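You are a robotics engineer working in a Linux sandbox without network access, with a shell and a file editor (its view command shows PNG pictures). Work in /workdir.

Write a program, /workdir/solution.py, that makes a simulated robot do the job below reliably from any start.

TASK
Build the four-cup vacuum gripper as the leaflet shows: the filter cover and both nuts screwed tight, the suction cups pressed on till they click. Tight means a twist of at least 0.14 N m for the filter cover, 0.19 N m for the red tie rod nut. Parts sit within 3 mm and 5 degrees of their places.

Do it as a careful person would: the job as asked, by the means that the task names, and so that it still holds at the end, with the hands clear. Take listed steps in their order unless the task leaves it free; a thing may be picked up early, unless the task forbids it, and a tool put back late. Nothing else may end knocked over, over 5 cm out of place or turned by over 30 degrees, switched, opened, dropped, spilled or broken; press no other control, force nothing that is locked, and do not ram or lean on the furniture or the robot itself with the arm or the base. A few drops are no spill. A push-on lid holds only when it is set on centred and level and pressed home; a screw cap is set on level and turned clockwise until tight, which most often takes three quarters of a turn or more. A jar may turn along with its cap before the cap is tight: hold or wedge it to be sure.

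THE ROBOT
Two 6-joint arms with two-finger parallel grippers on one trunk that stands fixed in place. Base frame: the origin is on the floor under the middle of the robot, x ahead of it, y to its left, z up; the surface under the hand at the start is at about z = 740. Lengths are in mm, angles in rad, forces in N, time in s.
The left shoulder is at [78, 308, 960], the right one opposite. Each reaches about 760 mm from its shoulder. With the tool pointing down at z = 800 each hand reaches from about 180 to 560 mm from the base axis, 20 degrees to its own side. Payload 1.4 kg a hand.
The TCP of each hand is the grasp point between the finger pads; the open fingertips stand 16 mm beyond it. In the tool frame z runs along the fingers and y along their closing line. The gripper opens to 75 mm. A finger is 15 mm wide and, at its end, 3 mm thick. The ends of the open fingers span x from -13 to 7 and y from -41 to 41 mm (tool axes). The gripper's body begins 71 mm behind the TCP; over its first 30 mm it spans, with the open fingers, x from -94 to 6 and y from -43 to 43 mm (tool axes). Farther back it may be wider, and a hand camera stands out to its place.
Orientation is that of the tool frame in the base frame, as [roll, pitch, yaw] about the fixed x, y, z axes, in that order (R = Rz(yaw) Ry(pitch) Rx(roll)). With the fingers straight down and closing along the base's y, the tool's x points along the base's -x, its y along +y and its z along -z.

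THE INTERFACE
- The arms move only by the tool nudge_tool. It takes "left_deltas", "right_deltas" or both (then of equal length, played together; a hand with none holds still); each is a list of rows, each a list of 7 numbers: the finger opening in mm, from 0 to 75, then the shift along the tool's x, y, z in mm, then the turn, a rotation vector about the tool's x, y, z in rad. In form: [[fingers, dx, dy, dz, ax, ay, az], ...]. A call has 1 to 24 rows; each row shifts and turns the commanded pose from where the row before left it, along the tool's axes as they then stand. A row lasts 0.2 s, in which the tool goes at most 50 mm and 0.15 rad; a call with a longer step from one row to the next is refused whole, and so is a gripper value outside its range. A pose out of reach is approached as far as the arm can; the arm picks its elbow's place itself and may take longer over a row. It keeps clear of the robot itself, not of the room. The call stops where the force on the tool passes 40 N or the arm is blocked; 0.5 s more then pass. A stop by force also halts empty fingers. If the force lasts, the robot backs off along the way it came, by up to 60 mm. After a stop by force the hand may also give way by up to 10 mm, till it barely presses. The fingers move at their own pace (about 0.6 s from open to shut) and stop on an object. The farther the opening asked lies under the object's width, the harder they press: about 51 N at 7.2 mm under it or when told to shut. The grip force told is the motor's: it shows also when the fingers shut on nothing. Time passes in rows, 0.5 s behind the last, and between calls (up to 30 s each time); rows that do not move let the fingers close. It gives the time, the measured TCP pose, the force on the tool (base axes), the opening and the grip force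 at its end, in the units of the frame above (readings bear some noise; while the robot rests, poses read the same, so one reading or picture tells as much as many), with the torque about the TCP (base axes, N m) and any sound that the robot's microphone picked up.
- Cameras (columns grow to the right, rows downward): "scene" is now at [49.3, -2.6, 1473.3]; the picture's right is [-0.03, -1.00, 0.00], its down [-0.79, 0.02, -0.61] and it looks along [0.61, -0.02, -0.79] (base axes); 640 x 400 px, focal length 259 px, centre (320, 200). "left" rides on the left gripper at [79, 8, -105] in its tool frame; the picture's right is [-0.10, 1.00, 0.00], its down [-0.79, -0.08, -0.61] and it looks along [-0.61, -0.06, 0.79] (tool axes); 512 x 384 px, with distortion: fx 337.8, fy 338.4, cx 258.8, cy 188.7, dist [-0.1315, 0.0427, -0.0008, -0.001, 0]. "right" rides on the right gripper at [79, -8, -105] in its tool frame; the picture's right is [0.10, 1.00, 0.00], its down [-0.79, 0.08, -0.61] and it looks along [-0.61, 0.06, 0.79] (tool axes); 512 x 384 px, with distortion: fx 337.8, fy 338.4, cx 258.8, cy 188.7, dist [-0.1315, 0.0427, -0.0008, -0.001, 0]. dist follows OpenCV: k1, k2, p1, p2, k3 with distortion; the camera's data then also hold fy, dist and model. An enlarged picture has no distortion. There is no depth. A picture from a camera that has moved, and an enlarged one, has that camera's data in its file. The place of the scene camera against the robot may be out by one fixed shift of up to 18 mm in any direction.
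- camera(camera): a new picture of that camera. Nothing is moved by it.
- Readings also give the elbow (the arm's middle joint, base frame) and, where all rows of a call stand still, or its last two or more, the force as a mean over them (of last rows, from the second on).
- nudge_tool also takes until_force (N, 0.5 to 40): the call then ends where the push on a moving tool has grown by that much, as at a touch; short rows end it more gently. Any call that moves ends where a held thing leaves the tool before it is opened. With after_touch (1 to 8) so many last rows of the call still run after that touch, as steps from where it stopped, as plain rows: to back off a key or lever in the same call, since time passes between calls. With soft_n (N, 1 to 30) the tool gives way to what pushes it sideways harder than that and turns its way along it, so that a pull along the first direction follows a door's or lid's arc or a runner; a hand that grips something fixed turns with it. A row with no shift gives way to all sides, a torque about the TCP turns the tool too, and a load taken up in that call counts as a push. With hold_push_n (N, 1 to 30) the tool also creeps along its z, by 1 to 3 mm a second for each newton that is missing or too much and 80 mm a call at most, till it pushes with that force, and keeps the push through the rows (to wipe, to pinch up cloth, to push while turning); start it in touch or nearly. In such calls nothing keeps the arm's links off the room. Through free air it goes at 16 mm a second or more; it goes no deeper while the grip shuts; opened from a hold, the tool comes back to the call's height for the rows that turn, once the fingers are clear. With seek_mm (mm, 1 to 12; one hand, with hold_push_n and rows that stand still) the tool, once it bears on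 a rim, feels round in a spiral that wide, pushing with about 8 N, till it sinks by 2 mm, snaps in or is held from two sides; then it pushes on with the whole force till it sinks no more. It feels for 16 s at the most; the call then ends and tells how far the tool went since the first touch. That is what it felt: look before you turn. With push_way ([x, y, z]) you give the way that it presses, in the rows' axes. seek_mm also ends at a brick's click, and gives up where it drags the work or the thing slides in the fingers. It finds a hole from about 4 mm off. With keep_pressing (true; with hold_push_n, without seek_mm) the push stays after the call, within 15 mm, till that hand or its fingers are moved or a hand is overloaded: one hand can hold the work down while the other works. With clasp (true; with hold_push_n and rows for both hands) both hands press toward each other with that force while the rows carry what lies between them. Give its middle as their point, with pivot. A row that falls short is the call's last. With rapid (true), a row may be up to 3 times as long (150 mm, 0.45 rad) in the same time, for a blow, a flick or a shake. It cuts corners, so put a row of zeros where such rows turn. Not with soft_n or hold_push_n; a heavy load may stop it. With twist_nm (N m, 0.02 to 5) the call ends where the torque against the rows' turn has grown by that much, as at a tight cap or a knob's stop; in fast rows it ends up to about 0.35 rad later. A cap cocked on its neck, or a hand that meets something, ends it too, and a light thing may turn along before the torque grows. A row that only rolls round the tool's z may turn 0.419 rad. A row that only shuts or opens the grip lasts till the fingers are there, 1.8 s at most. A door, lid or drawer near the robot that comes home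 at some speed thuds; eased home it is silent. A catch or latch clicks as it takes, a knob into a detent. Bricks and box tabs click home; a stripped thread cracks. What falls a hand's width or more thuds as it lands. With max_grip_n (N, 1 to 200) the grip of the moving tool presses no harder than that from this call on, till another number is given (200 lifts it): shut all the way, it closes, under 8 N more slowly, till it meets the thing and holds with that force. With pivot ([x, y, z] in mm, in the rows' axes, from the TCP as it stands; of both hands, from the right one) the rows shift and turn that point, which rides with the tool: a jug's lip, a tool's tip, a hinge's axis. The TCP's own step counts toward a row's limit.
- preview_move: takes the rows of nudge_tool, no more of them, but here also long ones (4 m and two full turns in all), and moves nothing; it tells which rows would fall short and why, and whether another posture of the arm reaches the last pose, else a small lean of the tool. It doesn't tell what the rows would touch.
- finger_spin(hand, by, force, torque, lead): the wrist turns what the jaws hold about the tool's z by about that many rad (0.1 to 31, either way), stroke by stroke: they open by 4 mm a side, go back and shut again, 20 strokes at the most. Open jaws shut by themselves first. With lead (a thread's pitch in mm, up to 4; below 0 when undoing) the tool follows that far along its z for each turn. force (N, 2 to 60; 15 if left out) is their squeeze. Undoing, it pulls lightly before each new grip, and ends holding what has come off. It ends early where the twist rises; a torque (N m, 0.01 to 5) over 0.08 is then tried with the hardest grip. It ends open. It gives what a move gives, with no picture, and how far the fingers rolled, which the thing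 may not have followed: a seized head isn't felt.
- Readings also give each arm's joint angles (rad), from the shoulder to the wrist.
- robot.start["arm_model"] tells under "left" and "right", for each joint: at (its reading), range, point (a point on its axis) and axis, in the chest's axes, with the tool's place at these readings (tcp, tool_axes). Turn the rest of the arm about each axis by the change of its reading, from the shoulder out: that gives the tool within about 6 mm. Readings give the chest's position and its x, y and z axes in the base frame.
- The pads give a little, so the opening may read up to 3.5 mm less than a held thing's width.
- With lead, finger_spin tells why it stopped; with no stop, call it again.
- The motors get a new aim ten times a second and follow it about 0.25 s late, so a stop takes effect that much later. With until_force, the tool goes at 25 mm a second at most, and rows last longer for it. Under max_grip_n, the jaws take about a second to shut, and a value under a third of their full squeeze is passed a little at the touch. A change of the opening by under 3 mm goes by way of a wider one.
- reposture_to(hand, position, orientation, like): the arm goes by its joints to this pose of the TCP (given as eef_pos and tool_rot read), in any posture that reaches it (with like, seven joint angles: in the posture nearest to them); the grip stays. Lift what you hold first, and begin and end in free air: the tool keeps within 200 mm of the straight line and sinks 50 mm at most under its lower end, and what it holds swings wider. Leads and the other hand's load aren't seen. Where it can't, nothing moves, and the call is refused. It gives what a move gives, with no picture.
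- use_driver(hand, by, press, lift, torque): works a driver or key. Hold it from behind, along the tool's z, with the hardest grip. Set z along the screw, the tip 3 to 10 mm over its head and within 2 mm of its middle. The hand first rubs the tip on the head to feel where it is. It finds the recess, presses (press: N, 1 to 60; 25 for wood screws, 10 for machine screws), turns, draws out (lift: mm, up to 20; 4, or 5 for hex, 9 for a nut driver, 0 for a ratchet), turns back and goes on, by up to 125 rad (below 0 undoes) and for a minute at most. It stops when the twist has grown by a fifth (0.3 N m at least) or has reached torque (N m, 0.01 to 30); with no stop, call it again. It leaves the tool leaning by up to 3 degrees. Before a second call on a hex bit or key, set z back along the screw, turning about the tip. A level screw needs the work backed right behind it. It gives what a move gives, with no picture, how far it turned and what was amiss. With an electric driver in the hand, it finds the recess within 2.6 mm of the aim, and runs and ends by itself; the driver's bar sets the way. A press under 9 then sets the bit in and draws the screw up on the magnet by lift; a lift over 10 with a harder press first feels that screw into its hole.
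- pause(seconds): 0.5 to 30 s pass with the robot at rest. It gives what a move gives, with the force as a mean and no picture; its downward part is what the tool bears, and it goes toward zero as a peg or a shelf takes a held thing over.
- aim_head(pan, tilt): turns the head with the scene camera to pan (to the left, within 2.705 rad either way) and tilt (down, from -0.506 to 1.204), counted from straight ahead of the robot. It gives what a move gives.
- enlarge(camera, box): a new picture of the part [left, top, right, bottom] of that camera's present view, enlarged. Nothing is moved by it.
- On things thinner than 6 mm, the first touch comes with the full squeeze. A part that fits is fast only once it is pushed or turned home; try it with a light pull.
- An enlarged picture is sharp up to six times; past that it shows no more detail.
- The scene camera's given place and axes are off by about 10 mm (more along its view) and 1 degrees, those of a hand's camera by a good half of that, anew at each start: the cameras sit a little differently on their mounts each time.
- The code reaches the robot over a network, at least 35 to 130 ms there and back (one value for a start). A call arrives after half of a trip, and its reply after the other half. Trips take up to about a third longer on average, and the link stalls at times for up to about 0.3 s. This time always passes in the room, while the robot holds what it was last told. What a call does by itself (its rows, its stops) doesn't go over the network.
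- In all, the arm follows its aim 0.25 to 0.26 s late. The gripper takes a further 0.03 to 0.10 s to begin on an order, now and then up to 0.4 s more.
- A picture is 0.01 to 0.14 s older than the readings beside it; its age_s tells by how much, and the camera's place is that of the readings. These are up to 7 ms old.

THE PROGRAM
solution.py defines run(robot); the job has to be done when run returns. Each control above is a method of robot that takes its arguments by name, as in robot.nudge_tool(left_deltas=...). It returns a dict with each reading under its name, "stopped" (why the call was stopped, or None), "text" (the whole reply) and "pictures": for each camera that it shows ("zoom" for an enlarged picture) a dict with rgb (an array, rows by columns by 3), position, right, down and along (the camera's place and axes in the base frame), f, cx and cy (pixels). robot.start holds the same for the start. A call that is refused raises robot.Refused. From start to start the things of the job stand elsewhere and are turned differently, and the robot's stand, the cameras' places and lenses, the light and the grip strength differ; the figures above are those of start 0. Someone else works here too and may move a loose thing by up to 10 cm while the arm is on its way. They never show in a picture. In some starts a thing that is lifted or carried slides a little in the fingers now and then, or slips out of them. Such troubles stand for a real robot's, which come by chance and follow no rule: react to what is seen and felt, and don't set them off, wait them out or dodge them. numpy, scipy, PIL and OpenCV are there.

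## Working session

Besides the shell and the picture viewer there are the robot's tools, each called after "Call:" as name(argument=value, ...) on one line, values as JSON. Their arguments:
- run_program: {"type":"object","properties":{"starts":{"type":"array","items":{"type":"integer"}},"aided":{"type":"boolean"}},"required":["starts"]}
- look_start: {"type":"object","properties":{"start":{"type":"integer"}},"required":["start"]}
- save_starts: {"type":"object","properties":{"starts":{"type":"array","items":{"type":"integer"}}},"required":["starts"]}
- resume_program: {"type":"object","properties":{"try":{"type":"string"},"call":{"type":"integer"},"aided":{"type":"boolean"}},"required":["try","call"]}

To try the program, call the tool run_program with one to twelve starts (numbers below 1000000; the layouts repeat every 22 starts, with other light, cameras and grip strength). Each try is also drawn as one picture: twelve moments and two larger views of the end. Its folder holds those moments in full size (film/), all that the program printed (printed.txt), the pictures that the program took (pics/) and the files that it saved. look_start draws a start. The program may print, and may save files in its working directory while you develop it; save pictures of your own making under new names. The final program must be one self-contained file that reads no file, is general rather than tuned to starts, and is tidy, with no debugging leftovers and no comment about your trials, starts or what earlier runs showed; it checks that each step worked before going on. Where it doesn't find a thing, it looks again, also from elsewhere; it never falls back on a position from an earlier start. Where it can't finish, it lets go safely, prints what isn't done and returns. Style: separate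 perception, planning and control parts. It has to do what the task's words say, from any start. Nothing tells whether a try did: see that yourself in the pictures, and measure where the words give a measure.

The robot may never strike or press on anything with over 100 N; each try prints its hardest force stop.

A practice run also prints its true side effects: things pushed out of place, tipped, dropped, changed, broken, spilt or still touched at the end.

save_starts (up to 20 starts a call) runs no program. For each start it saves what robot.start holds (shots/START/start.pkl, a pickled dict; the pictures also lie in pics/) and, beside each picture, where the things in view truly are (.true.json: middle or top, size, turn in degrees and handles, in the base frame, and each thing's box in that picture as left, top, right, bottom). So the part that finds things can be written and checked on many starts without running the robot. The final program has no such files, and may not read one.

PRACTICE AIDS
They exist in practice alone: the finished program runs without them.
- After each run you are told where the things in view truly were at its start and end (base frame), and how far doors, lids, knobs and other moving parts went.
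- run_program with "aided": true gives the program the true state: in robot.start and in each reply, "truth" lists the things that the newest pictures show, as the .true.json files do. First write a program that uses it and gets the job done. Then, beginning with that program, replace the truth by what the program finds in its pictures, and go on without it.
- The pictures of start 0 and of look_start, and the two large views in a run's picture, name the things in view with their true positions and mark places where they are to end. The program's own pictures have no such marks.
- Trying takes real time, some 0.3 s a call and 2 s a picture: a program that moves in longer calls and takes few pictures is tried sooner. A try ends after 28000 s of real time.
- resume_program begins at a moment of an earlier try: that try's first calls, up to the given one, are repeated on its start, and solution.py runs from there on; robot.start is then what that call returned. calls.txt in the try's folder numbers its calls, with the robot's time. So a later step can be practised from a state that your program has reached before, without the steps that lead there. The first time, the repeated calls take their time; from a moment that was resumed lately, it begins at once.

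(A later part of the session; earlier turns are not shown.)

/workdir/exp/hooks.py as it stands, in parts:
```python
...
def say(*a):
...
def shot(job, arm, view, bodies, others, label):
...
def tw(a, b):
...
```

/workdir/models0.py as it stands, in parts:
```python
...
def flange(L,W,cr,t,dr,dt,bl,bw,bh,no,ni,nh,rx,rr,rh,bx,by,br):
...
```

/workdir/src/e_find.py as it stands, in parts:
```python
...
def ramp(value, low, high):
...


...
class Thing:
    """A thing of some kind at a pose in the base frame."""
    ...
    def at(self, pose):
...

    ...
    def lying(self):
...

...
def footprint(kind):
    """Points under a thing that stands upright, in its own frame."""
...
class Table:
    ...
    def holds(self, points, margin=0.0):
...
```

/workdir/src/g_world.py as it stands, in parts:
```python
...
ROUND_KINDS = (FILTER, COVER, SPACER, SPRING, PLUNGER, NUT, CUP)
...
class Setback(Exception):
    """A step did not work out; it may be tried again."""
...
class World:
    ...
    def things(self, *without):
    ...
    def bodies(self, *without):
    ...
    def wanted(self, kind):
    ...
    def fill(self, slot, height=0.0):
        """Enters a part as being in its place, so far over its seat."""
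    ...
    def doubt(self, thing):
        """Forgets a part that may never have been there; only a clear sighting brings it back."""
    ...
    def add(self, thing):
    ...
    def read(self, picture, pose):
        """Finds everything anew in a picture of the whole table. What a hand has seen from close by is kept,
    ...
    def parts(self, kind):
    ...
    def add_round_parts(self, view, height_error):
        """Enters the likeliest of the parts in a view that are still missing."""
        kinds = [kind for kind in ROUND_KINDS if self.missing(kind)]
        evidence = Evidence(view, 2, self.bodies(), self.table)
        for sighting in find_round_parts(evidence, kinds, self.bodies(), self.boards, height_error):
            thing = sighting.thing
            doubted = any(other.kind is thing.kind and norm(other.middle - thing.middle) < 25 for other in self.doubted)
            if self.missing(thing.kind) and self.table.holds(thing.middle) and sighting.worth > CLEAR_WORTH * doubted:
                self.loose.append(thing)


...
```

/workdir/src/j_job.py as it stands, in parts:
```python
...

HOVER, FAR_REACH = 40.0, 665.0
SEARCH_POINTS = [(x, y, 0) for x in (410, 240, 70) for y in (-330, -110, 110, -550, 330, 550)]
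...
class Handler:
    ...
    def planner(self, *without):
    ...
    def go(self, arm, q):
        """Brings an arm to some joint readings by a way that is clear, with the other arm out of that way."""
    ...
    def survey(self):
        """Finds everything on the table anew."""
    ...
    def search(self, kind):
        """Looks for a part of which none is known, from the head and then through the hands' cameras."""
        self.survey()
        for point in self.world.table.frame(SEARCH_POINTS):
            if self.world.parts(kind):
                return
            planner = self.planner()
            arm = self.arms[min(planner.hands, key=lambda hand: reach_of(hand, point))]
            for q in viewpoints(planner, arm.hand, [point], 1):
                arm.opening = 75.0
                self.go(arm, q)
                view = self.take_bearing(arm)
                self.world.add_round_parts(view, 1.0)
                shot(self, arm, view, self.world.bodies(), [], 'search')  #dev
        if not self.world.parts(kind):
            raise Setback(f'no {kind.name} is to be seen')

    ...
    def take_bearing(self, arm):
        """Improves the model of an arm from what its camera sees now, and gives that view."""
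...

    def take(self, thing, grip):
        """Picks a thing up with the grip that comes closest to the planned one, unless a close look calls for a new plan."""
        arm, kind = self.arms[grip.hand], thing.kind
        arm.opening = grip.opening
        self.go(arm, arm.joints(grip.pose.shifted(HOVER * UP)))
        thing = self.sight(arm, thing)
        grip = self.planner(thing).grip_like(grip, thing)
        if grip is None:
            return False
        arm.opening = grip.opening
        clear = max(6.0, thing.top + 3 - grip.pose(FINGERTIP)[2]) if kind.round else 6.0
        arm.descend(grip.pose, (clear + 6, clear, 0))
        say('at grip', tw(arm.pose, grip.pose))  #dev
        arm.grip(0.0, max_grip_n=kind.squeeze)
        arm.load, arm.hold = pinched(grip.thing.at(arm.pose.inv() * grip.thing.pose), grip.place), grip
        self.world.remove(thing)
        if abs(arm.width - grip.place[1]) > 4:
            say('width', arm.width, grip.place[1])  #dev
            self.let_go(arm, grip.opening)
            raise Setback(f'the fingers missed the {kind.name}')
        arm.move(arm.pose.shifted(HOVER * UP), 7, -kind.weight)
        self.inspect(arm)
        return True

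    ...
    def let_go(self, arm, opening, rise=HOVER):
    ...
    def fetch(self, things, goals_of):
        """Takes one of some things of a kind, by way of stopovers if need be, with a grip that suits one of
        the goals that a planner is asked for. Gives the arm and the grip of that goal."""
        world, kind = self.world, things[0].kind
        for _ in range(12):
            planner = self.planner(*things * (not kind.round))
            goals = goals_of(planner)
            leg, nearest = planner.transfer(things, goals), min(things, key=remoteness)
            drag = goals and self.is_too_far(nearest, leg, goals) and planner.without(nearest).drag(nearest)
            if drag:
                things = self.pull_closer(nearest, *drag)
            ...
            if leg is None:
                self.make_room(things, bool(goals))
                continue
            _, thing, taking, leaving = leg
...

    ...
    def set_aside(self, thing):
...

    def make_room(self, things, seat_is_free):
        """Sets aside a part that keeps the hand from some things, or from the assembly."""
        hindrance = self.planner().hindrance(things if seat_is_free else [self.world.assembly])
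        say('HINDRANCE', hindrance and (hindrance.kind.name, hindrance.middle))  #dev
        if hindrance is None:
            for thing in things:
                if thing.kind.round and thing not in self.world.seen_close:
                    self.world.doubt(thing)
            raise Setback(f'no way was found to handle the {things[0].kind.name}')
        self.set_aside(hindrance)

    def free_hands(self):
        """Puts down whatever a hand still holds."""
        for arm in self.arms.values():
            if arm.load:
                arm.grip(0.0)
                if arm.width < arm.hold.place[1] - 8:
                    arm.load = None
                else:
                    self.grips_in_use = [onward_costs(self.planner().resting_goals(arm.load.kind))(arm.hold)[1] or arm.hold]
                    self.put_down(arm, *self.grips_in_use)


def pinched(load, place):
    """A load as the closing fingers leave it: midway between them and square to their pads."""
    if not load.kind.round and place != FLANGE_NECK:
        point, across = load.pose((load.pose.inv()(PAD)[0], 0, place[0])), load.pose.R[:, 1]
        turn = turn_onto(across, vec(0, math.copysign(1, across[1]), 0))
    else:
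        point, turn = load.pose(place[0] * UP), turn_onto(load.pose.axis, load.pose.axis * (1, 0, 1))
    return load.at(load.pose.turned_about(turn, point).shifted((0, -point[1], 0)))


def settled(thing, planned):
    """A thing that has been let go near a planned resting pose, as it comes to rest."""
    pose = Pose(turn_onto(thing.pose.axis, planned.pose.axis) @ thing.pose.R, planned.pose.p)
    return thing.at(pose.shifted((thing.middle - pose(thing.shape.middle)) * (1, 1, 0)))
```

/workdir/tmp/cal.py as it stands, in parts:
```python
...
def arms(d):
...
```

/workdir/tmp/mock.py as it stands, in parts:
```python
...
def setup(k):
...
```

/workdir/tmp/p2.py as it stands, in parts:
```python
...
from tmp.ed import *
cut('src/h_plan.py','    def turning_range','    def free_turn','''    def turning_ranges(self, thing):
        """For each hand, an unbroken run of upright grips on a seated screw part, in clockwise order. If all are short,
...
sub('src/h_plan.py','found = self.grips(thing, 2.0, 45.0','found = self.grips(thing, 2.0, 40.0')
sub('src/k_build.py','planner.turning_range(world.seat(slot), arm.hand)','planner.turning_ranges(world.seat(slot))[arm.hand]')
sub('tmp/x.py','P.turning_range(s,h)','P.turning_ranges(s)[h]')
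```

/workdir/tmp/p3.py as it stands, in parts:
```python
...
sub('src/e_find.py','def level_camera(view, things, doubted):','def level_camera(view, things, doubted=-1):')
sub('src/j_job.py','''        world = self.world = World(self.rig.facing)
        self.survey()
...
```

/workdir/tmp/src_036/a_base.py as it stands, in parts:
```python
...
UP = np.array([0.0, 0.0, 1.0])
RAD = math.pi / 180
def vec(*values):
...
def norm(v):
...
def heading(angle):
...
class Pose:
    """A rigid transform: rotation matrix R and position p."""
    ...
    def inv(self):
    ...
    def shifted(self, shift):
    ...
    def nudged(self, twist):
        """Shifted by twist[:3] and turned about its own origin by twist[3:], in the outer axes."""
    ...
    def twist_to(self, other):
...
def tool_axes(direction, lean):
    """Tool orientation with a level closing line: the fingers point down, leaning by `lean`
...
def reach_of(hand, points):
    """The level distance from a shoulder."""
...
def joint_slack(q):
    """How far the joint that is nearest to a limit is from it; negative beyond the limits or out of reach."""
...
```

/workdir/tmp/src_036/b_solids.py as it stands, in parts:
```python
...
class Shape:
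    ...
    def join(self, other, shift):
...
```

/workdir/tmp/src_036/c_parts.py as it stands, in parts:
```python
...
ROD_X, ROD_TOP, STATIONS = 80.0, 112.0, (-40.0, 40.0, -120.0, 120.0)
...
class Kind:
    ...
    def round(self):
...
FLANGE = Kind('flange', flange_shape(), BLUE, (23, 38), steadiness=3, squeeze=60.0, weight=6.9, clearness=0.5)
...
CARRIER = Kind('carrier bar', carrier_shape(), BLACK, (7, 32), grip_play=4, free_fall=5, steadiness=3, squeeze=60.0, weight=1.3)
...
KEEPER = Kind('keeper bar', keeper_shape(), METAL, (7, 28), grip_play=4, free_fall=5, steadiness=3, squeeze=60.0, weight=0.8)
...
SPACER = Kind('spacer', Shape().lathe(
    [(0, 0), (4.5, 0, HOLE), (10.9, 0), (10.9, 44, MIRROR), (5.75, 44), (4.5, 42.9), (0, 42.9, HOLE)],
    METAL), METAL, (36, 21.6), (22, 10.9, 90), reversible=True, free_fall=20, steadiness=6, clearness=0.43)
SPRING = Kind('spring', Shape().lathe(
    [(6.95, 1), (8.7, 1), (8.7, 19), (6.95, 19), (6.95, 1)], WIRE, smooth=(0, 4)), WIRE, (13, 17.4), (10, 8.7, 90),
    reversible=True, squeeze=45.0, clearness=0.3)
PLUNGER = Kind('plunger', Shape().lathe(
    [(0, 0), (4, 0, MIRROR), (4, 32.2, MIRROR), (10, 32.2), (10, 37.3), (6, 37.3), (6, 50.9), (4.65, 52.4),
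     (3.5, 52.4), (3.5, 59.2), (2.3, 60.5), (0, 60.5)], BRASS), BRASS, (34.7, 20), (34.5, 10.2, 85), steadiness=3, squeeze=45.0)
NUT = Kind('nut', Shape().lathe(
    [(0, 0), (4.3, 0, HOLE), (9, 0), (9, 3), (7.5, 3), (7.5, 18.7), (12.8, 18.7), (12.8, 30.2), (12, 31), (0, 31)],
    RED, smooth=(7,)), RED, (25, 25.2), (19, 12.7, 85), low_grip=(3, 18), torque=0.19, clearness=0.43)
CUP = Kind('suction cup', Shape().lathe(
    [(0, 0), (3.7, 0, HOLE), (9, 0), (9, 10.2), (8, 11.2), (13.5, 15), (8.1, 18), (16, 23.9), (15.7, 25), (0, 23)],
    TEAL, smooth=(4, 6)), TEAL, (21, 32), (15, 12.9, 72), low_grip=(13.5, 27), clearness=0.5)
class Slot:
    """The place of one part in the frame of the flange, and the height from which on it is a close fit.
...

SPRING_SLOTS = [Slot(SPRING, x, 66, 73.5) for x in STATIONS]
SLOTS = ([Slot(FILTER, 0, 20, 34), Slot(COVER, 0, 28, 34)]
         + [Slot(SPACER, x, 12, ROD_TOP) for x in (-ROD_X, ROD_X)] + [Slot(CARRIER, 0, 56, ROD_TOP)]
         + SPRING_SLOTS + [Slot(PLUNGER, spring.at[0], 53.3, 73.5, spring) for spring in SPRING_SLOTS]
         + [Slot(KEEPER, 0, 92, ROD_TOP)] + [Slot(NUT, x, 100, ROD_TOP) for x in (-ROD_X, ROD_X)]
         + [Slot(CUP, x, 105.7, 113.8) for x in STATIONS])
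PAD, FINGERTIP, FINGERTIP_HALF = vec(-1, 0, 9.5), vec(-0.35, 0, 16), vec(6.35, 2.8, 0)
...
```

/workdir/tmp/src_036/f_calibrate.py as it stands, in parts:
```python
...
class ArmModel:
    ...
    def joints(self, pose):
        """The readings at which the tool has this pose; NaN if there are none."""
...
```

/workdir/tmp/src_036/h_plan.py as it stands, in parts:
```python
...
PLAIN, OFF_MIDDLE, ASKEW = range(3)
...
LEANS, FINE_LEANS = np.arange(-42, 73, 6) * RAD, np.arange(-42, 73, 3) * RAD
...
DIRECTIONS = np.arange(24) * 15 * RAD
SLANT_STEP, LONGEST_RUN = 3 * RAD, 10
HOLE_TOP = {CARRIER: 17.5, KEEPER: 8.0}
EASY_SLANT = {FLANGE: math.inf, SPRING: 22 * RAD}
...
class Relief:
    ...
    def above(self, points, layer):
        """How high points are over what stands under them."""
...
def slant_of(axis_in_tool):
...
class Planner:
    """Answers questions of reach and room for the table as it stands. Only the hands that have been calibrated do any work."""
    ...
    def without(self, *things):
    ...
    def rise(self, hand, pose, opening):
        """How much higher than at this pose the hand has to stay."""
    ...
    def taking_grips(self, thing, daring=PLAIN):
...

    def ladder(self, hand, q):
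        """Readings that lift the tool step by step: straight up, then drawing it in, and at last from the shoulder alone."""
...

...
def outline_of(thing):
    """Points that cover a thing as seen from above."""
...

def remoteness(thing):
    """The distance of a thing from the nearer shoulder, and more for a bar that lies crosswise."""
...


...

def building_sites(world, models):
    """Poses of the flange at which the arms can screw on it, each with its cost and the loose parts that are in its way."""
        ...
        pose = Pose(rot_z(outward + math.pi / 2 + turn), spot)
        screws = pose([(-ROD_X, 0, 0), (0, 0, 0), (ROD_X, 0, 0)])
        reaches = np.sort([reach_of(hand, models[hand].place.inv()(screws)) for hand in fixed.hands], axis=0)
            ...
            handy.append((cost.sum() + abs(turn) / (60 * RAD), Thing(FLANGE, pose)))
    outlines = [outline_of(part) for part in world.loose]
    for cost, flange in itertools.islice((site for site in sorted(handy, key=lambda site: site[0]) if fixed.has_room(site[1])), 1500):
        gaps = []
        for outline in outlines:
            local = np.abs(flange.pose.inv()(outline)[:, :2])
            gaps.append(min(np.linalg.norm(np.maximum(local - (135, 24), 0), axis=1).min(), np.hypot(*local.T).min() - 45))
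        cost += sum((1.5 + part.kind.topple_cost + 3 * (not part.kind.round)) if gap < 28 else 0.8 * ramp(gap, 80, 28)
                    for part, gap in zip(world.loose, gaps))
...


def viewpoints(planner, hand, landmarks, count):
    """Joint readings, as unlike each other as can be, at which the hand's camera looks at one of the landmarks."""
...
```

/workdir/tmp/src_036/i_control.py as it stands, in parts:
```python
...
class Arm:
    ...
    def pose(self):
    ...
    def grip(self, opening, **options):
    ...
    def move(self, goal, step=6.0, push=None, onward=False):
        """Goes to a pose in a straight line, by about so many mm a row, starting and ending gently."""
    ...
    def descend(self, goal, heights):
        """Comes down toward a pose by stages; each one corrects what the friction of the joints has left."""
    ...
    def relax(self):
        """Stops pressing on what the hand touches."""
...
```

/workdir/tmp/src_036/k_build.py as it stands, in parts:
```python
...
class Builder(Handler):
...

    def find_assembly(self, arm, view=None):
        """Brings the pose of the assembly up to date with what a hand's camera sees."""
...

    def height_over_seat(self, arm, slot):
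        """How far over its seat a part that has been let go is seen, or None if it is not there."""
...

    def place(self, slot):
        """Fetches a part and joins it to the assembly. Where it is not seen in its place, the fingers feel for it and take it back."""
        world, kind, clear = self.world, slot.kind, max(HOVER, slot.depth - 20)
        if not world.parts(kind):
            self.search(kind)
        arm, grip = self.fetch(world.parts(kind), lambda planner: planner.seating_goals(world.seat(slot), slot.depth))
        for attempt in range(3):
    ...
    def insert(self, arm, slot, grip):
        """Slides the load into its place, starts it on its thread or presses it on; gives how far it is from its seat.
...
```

```bash
cd /workdir && sed -i 's/self.table.holds(thing.middle) and/self.table.holds(thing.middle, -5) and/' src/g_world.py && cat > tmp/zone.py <<'EOF'
import sys; sys.path.insert(0,'/workdir')
from tmp.mock import *
def scene(k,n):
    r,b=setup(k); w=b.world; _,site,_=min(building_sites(w,b.models),key=lambda s:s[0]); w.site=site.pose; w.assembly=site; w.loose=[]
    for s in SLOTS[:n]: w.fill(s)
    return r,b,w
def drops(w,kind,count,rng):
    P=Planner(w,{},w.boards); pts=[]
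    while len(pts)<count:
        loc=vec(rng.uniform(-160,160),rng.uniform(-85,85),0); t=Thing(kind,kind.lying(w.assembly.pose(loc),rng.uniform(0,6.28)))
        o=w.assembly.pose.inv()(outline_of(t))
        if (np.hypot(o[:,0],o[:,1])<52).any() or ((np.abs(o[:,0])<100)&(np.abs(o[:,1])<25)).any() or P.relief.above(outline_of(t),0).min()<-1 or not w.table.holds(t.middle,5): continue
        pts.append((loc,t))
    return pts
if __name__=='__main__':
  rng=np.random.default_rng(0)
  for k,n,kind in [(19,15,NUT),(5,18,CUP),(7,7,SPRING),(2,11,PLUNGER),(4,2,SPACER)][int(sys.argv[1])::2]:
    r,b,w=scene(k,n); res=[]
    for loc,t in drops(w,kind,60,rng):
        w.loose=[t]; P=b.planner(); res.append((loc,bool(P.taking_grips(t) or P.taking_grips(t,ASKEW))))
    print(k,kind.name,np.mean([ok for _,ok in res]).round(2),'bad:',' '.join(f'{l[0]:.0f},{l[1]:.0f}' for l,ok in res if not ok),flush=True)
EOF
(./py tmp/zone.py 0 > tmp/y1.txt 2>&1 & ./py tmp/zone.py 1 > tmp/y2.txt 2>&1; wait); cat tmp/y1.txt tmp/y2.txt | cut -c1-400; ./py tmp/z.py 9
```

```text
19 nut 0.95 bad: -141,-20 120,-5 -124,-16
7 spring 0.85 bad: -116,-32 -126,-8 -136,9 49,-43 -122,-12 -23,-62 -101,-44 -120,20 -81,46
4 spacer 1.0 bad: 
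5 suction cup 0.93 bad: -57,50 -119,38 -116,-32 55,44
2 plunger 0.8 bad: -136,9 118,-31 -62,-46 -123,29 -114,42 -23,-62 -120,20 -133,27 39,-52 123,13 131,-16 -133,-9
9 18s 0.75 0.71 0.81 0.97 | 16.1 15.7 15.3 15.0 | edge 23.6 [('spring', 1)] [476.3 327.7 751. ]
```

```bash
cd /workdir && cat > tmp/p4.py <<'EOF'
import sys; sys.path.insert(0,'/workdir')
from tmp.ed import *
sub('src/c_parts.py','''SPRING_SLOTS = [''','''CARRIER_SLOT = Slot(CARRIER, 0, 56, ROD_TOP)
SPRING_SLOTS = [''')
sub('src/c_parts.py','''+ [Slot(CARRIER, 0, 56, ROD_TOP)]''','''+ [CARRIER_SLOT]''')
sub('src/h_plan.py','''HOLE_TOP = {''','''SLIDE_OPENING = 60.0
HOLE_TOP = {''')
sub('src/h_plan.py','''    def ladder(self, hand, q):''','''    def slide(self, goals):
        """For the first of some poses to which the assembly can be slid over the bare table: that pose, the hand, and its pose in
        the frame of the flange; or None. The fingers hold the carrier once that is on, and the block of the flange before."""
        assembly, others = self.world.assembly, self.without(self.world.assembly)
        height = CARRIER_SLOT.at[2] + CARRIER.grip[0] if CARRIER_SLOT in self.world.filled else FLANGE.grip[0]
        holds = [Pose(tool_axes(turn, lean), (x, 0, height)) * Pose(None, -PAD)
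                 for lean in sorted(LEANS, key=abs) for x in (0, -20, 20) for turn in (0, math.pi)]
        holds = [(hand, hold) for hold in holds for hand in self.hands if self.rise(hand, assembly.pose * hold, SLIDE_OPENING) < 1]
        for goal in goals:
            way = [assembly.pose.nudged(share * assembly.pose.twist_to(goal)) for share in np.linspace(0.15, 1, 9)]
            underside = np.array([pose(assembly_underside()) for pose in way])
            if not self.world.table.holds(goal(footprint(FLANGE)), 3).all() or others.relief.above(underside, 0).min() < 0:
                continue
            for hand, hold in holds:
                if all(joint_slack(self.models[hand].joints(pose * hold)) > 0.1 and others.rise(hand, pose * hold, SLIDE_OPENING) < 1
                       for pose in [assembly.pose] + way[::4]):
                    return goal, hand, hold
        return None

    def retreat(self, part):
        """As slide, for bringing the assembly well away from a part that lies close to it."""
        start = self.world.assembly.pose
        goals = [start.shifted(length * heading(direction)) for length in (40, 60, 80, 100, 130) for direction in DIRECTIONS]
        goals = [goal for goal in goals if gap_to_assembly(outline_of(part), goal) > gap_to_assembly(outline_of(part), start) + 25]
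        return self.slide(sorted(goals, key=lambda goal: 0.3 * norm(goal.p - start.p) - min(gap_to_assembly(outline_of(part), goal), 60)))

    def ladder(self, hand, q):''')
sub('src/h_plan.py','''def remoteness(thing):''','''def assembly_underside():
    """Points a little over the foot of the flange and under the carrier, in the frame of the flange."""
    return np.r_[footprint(FLANGE) + 2 * UP, footprint(CARRIER) + CARRIER_SLOT.at - 4 * UP]


def gap_to_assembly(outline, pose):
    """How far some points are, as seen from above, from the finished assembly at a pose."""
    local = np.abs(pose.inv()(outline)[:, :2])
    return min(np.linalg.norm(np.maximum(local - (135, 24), 0), axis=1).min(), np.hypot(*local.T).min() - 45)


def remoteness(thing):''')
cut('src/h_plan.py','''        gaps = []
''','''        cost += sum((1.5''','''        gaps = [gap_to_assembly(outline, flange.pose) for outline in outlines]
''')
s=open('src/k_build.py').read(); i=s.index('    def find_assembly'); j=s.index('    def height_over_seat'); fa=s[i:j]
open('src/k_build.py','w').write(s[:i]+s[j:])
sub('src/j_job.py','''    def take(self, thing, grip):''',fa+'''    def take(self, thing, grip):''')
cut('src/j_job.py','''    def make_room(''','''    def free_hands''','''    def make_room(self, things, seat_is_free):
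        """Sets aside a part that keeps the hand from some things, or from the assembly. One of the things that
        lies too close to the assembly is set aside while that has been slid away from it."""
        world, planner = self.world, self.planner()
        hindrance = planner.hindrance(things if seat_is_free else [world.assembly])
        say('HINDRANCE', hindrance and (hindrance.kind.name, hindrance.middle))  #dev
        if hindrance:
            return self.set_aside(hindrance)
        for thing in (thing for thing in things if thing is not world.assembly and world.site):
            slide = gap_to_assembly(outline_of(thing), world.assembly.pose) < CRAMPED and planner.retreat(thing)
            if slide:
                self.slide_assembly(*slide)
                return self.restore_site()
        for thing in things:
            if thing.kind.round and thing not in world.seen_close:
                world.doubt(thing)
        raise Setback(f'no way was found to handle the {things[0].kind.name}')

    def slide_assembly(self, goal, hand, hold):
        """Slides the assembly over the table to a pose, and looks at the table again."""
        arm, world = self.arms[hand], self.world
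        say('PLAN', 'SLIDE', tw(world.assembly.pose, goal), hand, hold.p, round(slant_of(hold.R.T @ UP) / RAD), 0, 'slide')  #dev
        arm.opening = SLIDE_OPENING
        self.go(arm, arm.joints((world.assembly.pose * hold).shifted(HOVER * UP)))
        arm.descend(self.find_assembly(arm) * hold, (12, 6, 0))
        arm.grip(0.0, max_grip_n=45.0)
        arm.move(goal * hold, 4)
        say('slid', tw(goal * hold, arm.pose), arm.read('wrist_force'), arm.width)  #dev
        arm.relax()
        world.add(world.assembly.at(arm.pose * hold.inv()))
        self.let_go(arm, SLIDE_OPENING)
        self.survey()

    def restore_site(self):
        """If the assembly is off its site, clears that and slides it back."""
        world = self.world
        if norm(world.assembly.pose.p - world.site.p) < 25:
            return
        for _ in list(world.loose):
            near = [part for part in world.loose if part not in world.seen_close and gap_to_assembly(outline_of(part), world.site) < CRAMPED]
            if near:
                self.set_aside(near[0])
        slide = self.planner().slide([world.site])
        if slide:
            self.slide_assembly(*slide)

''')
sub('src/j_job.py','HOVER, FAR_REACH = 40.0, 665.0','HOVER, FAR_REACH, CRAMPED = 40.0, 665.0, 28.0')
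EOF
./py tmp/p4.py; grep -n "28" src/h_plan.py | cut -c1-160
```

```text
179:        return vec(*(bar.middle + self.end * bar.pose.R[:, 0] - 28 * unit(self.stroke))[:2], bar.top - 6)
555:        cost += sum((1.5 + part.kind.topple_cost + 3 * (not part.kind.round)) if gap < 28 else 0.8 * ramp(gap, 80, 28)
558:        sites.append((cost, flange, [part for part, gap in zip(world.loose, gaps) if gap < 28]))
565:    for landmark, direction, lean, distance in itertools.product(landmarks, DIRECTIONS, (-0.4, -0.1, 0.2, 0.5), (280, 340)):
```

```bash
cd /workdir && cat > tmp/p5.py <<'EOF'
import sys; sys.path.insert(0,'/workdir')
from tmp.ed import *
cut('src/j_job.py','''    def make_room(''','''    def slide_assembly''','''    def make_room(self, things, seat_is_free):
        """Sets aside a part that keeps the hand from some things or from the assembly, or else slides the assembly away from
        one of the things or back to its site. Gives the things as they then lie."""
        world, planner = self.world, self.planner()
        if not seat_is_free and self.restore_site():
            return world.parts(things[0].kind)
        hindrance = planner.hindrance(things if seat_is_free else [world.assembly])
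        say('HINDRANCE', hindrance and (hindrance.kind.name, hindrance.middle))  #dev
        if hindrance:
            self.set_aside(hindrance)
            return things
        for thing in (thing for thing in things if thing is not world.assembly):
            slide = gap_to_assembly(outline_of(thing), world.assembly.pose) < CRAMPED and planner.retreat(thing)
            if slide:
                self.slide_assembly(*slide)
                return world.parts(thing.kind)
            if thing.kind.round and thing not in world.seen_close:
                world.doubt(thing)
        raise Setback(f'no way was found to handle the {things[0].kind.name}')

''')
cut('src/j_job.py','''    def restore_site(''','''    def free_hands''','''    def restore_site(self):
        """If the assembly has left its site, clears that and slides it back; tells whether it has."""
        world = self.world
        if not world.filled or norm(world.assembly.pose.p - world.site.p) < 25:
            return False
        for part in [part for part in world.loose if gap_to_assembly(outline_of(part), world.site) < CRAMPED]:
            if part in world.loose:
                self.set_aside(part)
        slide = self.planner().slide([world.site])
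        if slide is None:
            raise Setback('the assembly cannot be brought back to its site')
        self.slide_assembly(*slide)
        return True

''')
sub('src/j_job.py','CRAMPED = 40.0, 665.0, 28.0','CRAMPED = 40.0, 665.0, 35.0')
sub('src/j_job.py','''                self.make_room(things, bool(goals))
''','''                things = self.make_room(things, bool(goals))
''')
cut('src/j_job.py','''        """Looks for a part of which none''','''        if not self.world.parts(kind):
            raise Setback(f'no {kind''','''        """Looks for a part of which none is known: from the head, then through the hands' cameras round the assembly and all over the table."""
        self.survey()
        hands, ends = self.planner().hands, self.world.assembly.pose([(-ROD_X, 0, 0), (ROD_X, 0, 0)])
        tours = [(hand, ends, 4) for hand in hands]
        tours += [(min(hands, key=lambda hand: reach_of(hand, point)), [point], 1) for point in self.world.table.frame(SEARCH_POINTS)]
        for arm, q in ((self.arms[hand], q) for hand, landmarks, count in tours for q in viewpoints(self.planner(), hand, landmarks, count)):
            if self.world.parts(kind):
                return
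            arm.opening = 75.0
            self.go(arm, q)
            view = self.take_bearing(arm)
            self.world.add_round_parts(view, 1.0)
            shot(self, arm, view, self.world.bodies(), [], 'search')  #dev
''')
sub('src/k_build.py','''        if not world.parts(kind):
            self.search(kind)
''','''        if self.setbacks == 3:
            self.restore_site()
        if not world.parts(kind):
            self.search(kind)
''')
cut('src/h_plan.py','''    def retreat(self, part):''','''    def ladder''','''    def retreat(self, part):
        """As slide, for bringing the assembly well away from a part that lies close to it."""
        start, outline = self.world.assembly.pose, outline_of(part)

        def cost(goal):
            return 0.3 * norm(goal.p - start.p) - min(gap_to_assembly(outline, goal), 60) + 10 * awkwardness(self.screw_reaches(goal))

        goals = [start.shifted(length * heading(direction)) for length in (40, 60, 80, 100, 130) for direction in DIRECTIONS]
        return self.slide(sorted((goal for goal in goals if gap_to_assembly(outline, goal) > CRAMPED + 10), key=cost))

    def screw_reaches(self, flange):
        """How far the three threads of a flange at some pose are from the shoulders, the nearer one first."""
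        threads = flange([(-ROD_X, 0, 0), (0, 0, 0), (ROD_X, 0, 0)])
        return np.sort([reach_of(hand, self.models[hand].place.inv()(threads)) for hand in self.hands], axis=0)

''')
sub('src/h_plan.py','SLIDE_OPENING = 60.0','SLIDE_OPENING, CRAMPED = 60.0, 35.0')
sub('src/j_job.py','HOVER, FAR_REACH, CRAMPED = 40.0, 665.0, 35.0','HOVER, FAR_REACH = 40.0, 665.0')
cut('src/h_plan.py','''        screws = pose([''','''    outlines = [outline_of''','''        reaches = fixed.screw_reaches(pose)
        if reaches.min() > 270 and reaches[0].max() < 445:
            handy.append((awkwardness(reaches) + abs(turn) / (60 * RAD), Thing(FLANGE, pose)))
''')
sub('src/h_plan.py','''def building_sites(''','''def awkwardness(reaches):
    return np.sum(ramp(reaches[0], 400, 445) + ramp(reaches[0], 310, 270) + np.maximum(0, reaches[-1] - 440) / 160)


def building_sites(''')
sub('src/j_job.py','''        for _ in range(12):
            planner = self.planner(*things''','''        for _ in range(12):
            if not things:
                raise Setback(f'the {kind.name} is no longer to be seen')
            planner = self.planner(*things''')
EOF
./py tmp/p5.py; cat > tmp/zone2.py <<'EOF'
import sys; sys.path.insert(0,'/workdir')
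from tmp.zone import *
rng=np.random.default_rng(0)
for k,n,kind in [(19,15,NUT),(5,19,CUP),(7,7,SPRING),(2,11,PLUNGER),(4,2,SPACER),(21,13,PLUNGER),(0,17,CUP),(3,8,SPRING)][int(sys.argv[1])::2]:
    r,b=setup(k); w=b.world; _,site,way=min(building_sites(w,b.models),key=lambda s:s[0]); w.site=site.pose; w.assembly=site
    for s in SLOTS[:n]: w.fill(s)
    rest=[]
    for kd in ROUND_KINDS+(CARRIER,KEEPER): rest+=[t for t in w.parts(kd) if t not in way][:max(0,w.wanted(kd)-(kd is kind))]
    res=[]; t0=time.time()
    for loc,t in drops(w,kind,60,rng):
        if gap_to_assembly(outline_of(t),w.assembly.pose)>10: continue
        w.loose=rest+[t]; s=b.planner().retreat(t)
        res.append(f'{loc[0]:.0f},{loc[1]:.0f}:'+('NONE' if s is None else f'{norm(s[0].p-w.site.p):.0f}{s[1][0]}{round(slant_of(s[2].R.T@UP)/RAD)}'))
        if len(res)>=12: break
    print(k,kind.name,round((time.time()-t0)/len(res),1),' '.join(res),flush=True)
EOF
(./py tmp/zone2.py 0 > tmp/y1.txt 2>&1 & ./py tmp/zone2.py 1 > tmp/y2.txt 2>&1; wait); cat tmp/y1.txt tmp/y2.txt | cut -c1-400
```

```text
19 nut 0.2 -120,29:130l0 154,32:100l6 125,-46:60l6 95,-46:60l0 -126,22:80l0 144,-7:100l6 -147,39:80l0 -151,37:60l0 124,-47:60l0 147,-22:80l6 -157,-23:100l6 -141,-20:100l6
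7 spring 0.3 -136,-43:130l0 -116,-32:130l0 -126,-8:100l0 -86,42:60l0 108,44:100l0 55,44:60l0 34,-52:NONE -136,9:80l0 -23,58:60l0 -156,-3:100l0 49,-43:NONE -70,39:60l0
4 spacer 0.3 -155,-22:NONE -102,46:60r6 -160,22:60r6 -133,-9:NONE -160,-3:NONE -130,-44:NONE -108,-35:NONE -121,31:80r6 -67,49:40r6 -136,31:60r6 -153,11:80r6 -135,-20:NONE
0 suction cup 0.2 132,17:80l12 135,45:60l12 -145,27:60l12 -135,30:80l12 52,-49:NONE -56,-43:NONE -122,-21:80l12 -112,-46:100l12 -89,-50:130l12 151,12:60l12 115,45:60l12 115,36:80l12
5 suction cup 0.3 -120,29:NONE -126,22:NONE -147,39:NONE -151,37:NONE -157,-23:NONE -141,-20:NONE 7,-70:NONE -137,-0:NONE -130,13:NONE -25,64:NONE 67,49:NONE -57,50:NONE
2 plunger 0.3 -136,9:80l0 -156,-3:60l0 88,56:40l0 -111,-51:80l0 118,-31:100l0 128,-9:80l0 -62,-46:40l0 137,-14:80l0 -133,-30:80l0 -123,29:80l0 -114,42:40l0 -101,-44:80l0
Traceback (most recent call last):
  File "/workdir/tmp/zone2.py", line 5, in <module>
    r,b=setup(k); w=b.world; _,site,way=min(building_sites(w,b.models),key=lambda s:s[0]); w.site=site.pose; w.assembly=site
        ~~~~~^^^
  File "/workdir/tmp/mock.py", line 47, in setup
    r=Fake(0.82*(k==21)); b=Mock(r); b.world=w=load_world(k)
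                                               ~~~~~~~~~~^^^
  File "/workdir/tmp/scan.py", line 7, in load_world
    d=pickle.load(open(f'/workdir/tmp/world{k}.pkl','rb')); w=World(0.82*(k==21)); w.table=Table.__new__(Table); w.table.__dict__.update(d['table']); w.scene_pose=d['scene']
                  ~~~~^^^^^^^^^^^^^^^^^^^^^^^^^^^^^^^^^^^
FileNotFoundError: [Errno 2] No such file or directory: '/workdir/tmp/world21.pkl'
```

```bash
cd /workdir && ls && wc -l src/*.py && cat mk.sh final.sh rs.sh && nproc && df -h . | tail -1 && ls runs | tail -20
```

```text
__pycache__
dev.py
exp
final.sh
mk.sh
models0.py
mont.py
pics
py
rs.sh
runs
shapefit.py
shots
solution.py
src
start0
tmp
   203 src/a_base.py
   178 src/b_solids.py
   199 src/c_parts.py
   231 src/d_view.py
   433 src/e_find.py
   125 src/f_calibrate.py
   207 src/g_world.py
   587 src/h_plan.py
   215 src/i_control.py
   351 src/j_job.py
   350 src/k_build.py
  3079 total
#!/bin/bash
cat "$@" > /workdir/solution.py
#!/bin/bash
cd /workdir; out=${1:-solution.py}; cat src/*.py | grep -v '#dev$' > $out; python3 -m py_compile $out && wc -l $out
#!/bin/bash
# rs.sh state.pkl exp.py : builds a solution that resumes from a state
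cd /workdir; cat src/*.py exp/hooks.py > solution.py
python3 -c "
import sys,zlib,base64;print('BLOB=',repr(base64.b64encode(zlib.compress(open('$1','rb').read())).decode()))" >> solution.py
shift; cat "$@" >> solution.py
2
/dev/vda        252G  3.4G   78G   5% /
035_start70
035_start71
035_start73
035_start77
035_start79
035_start80
035_start81
036_start104
036_start175
036_start66
036_start72
036_start74
036_start78
036_start83
036_start84
036_start85
036_start91
036_start93
036_start97
037_start91
```

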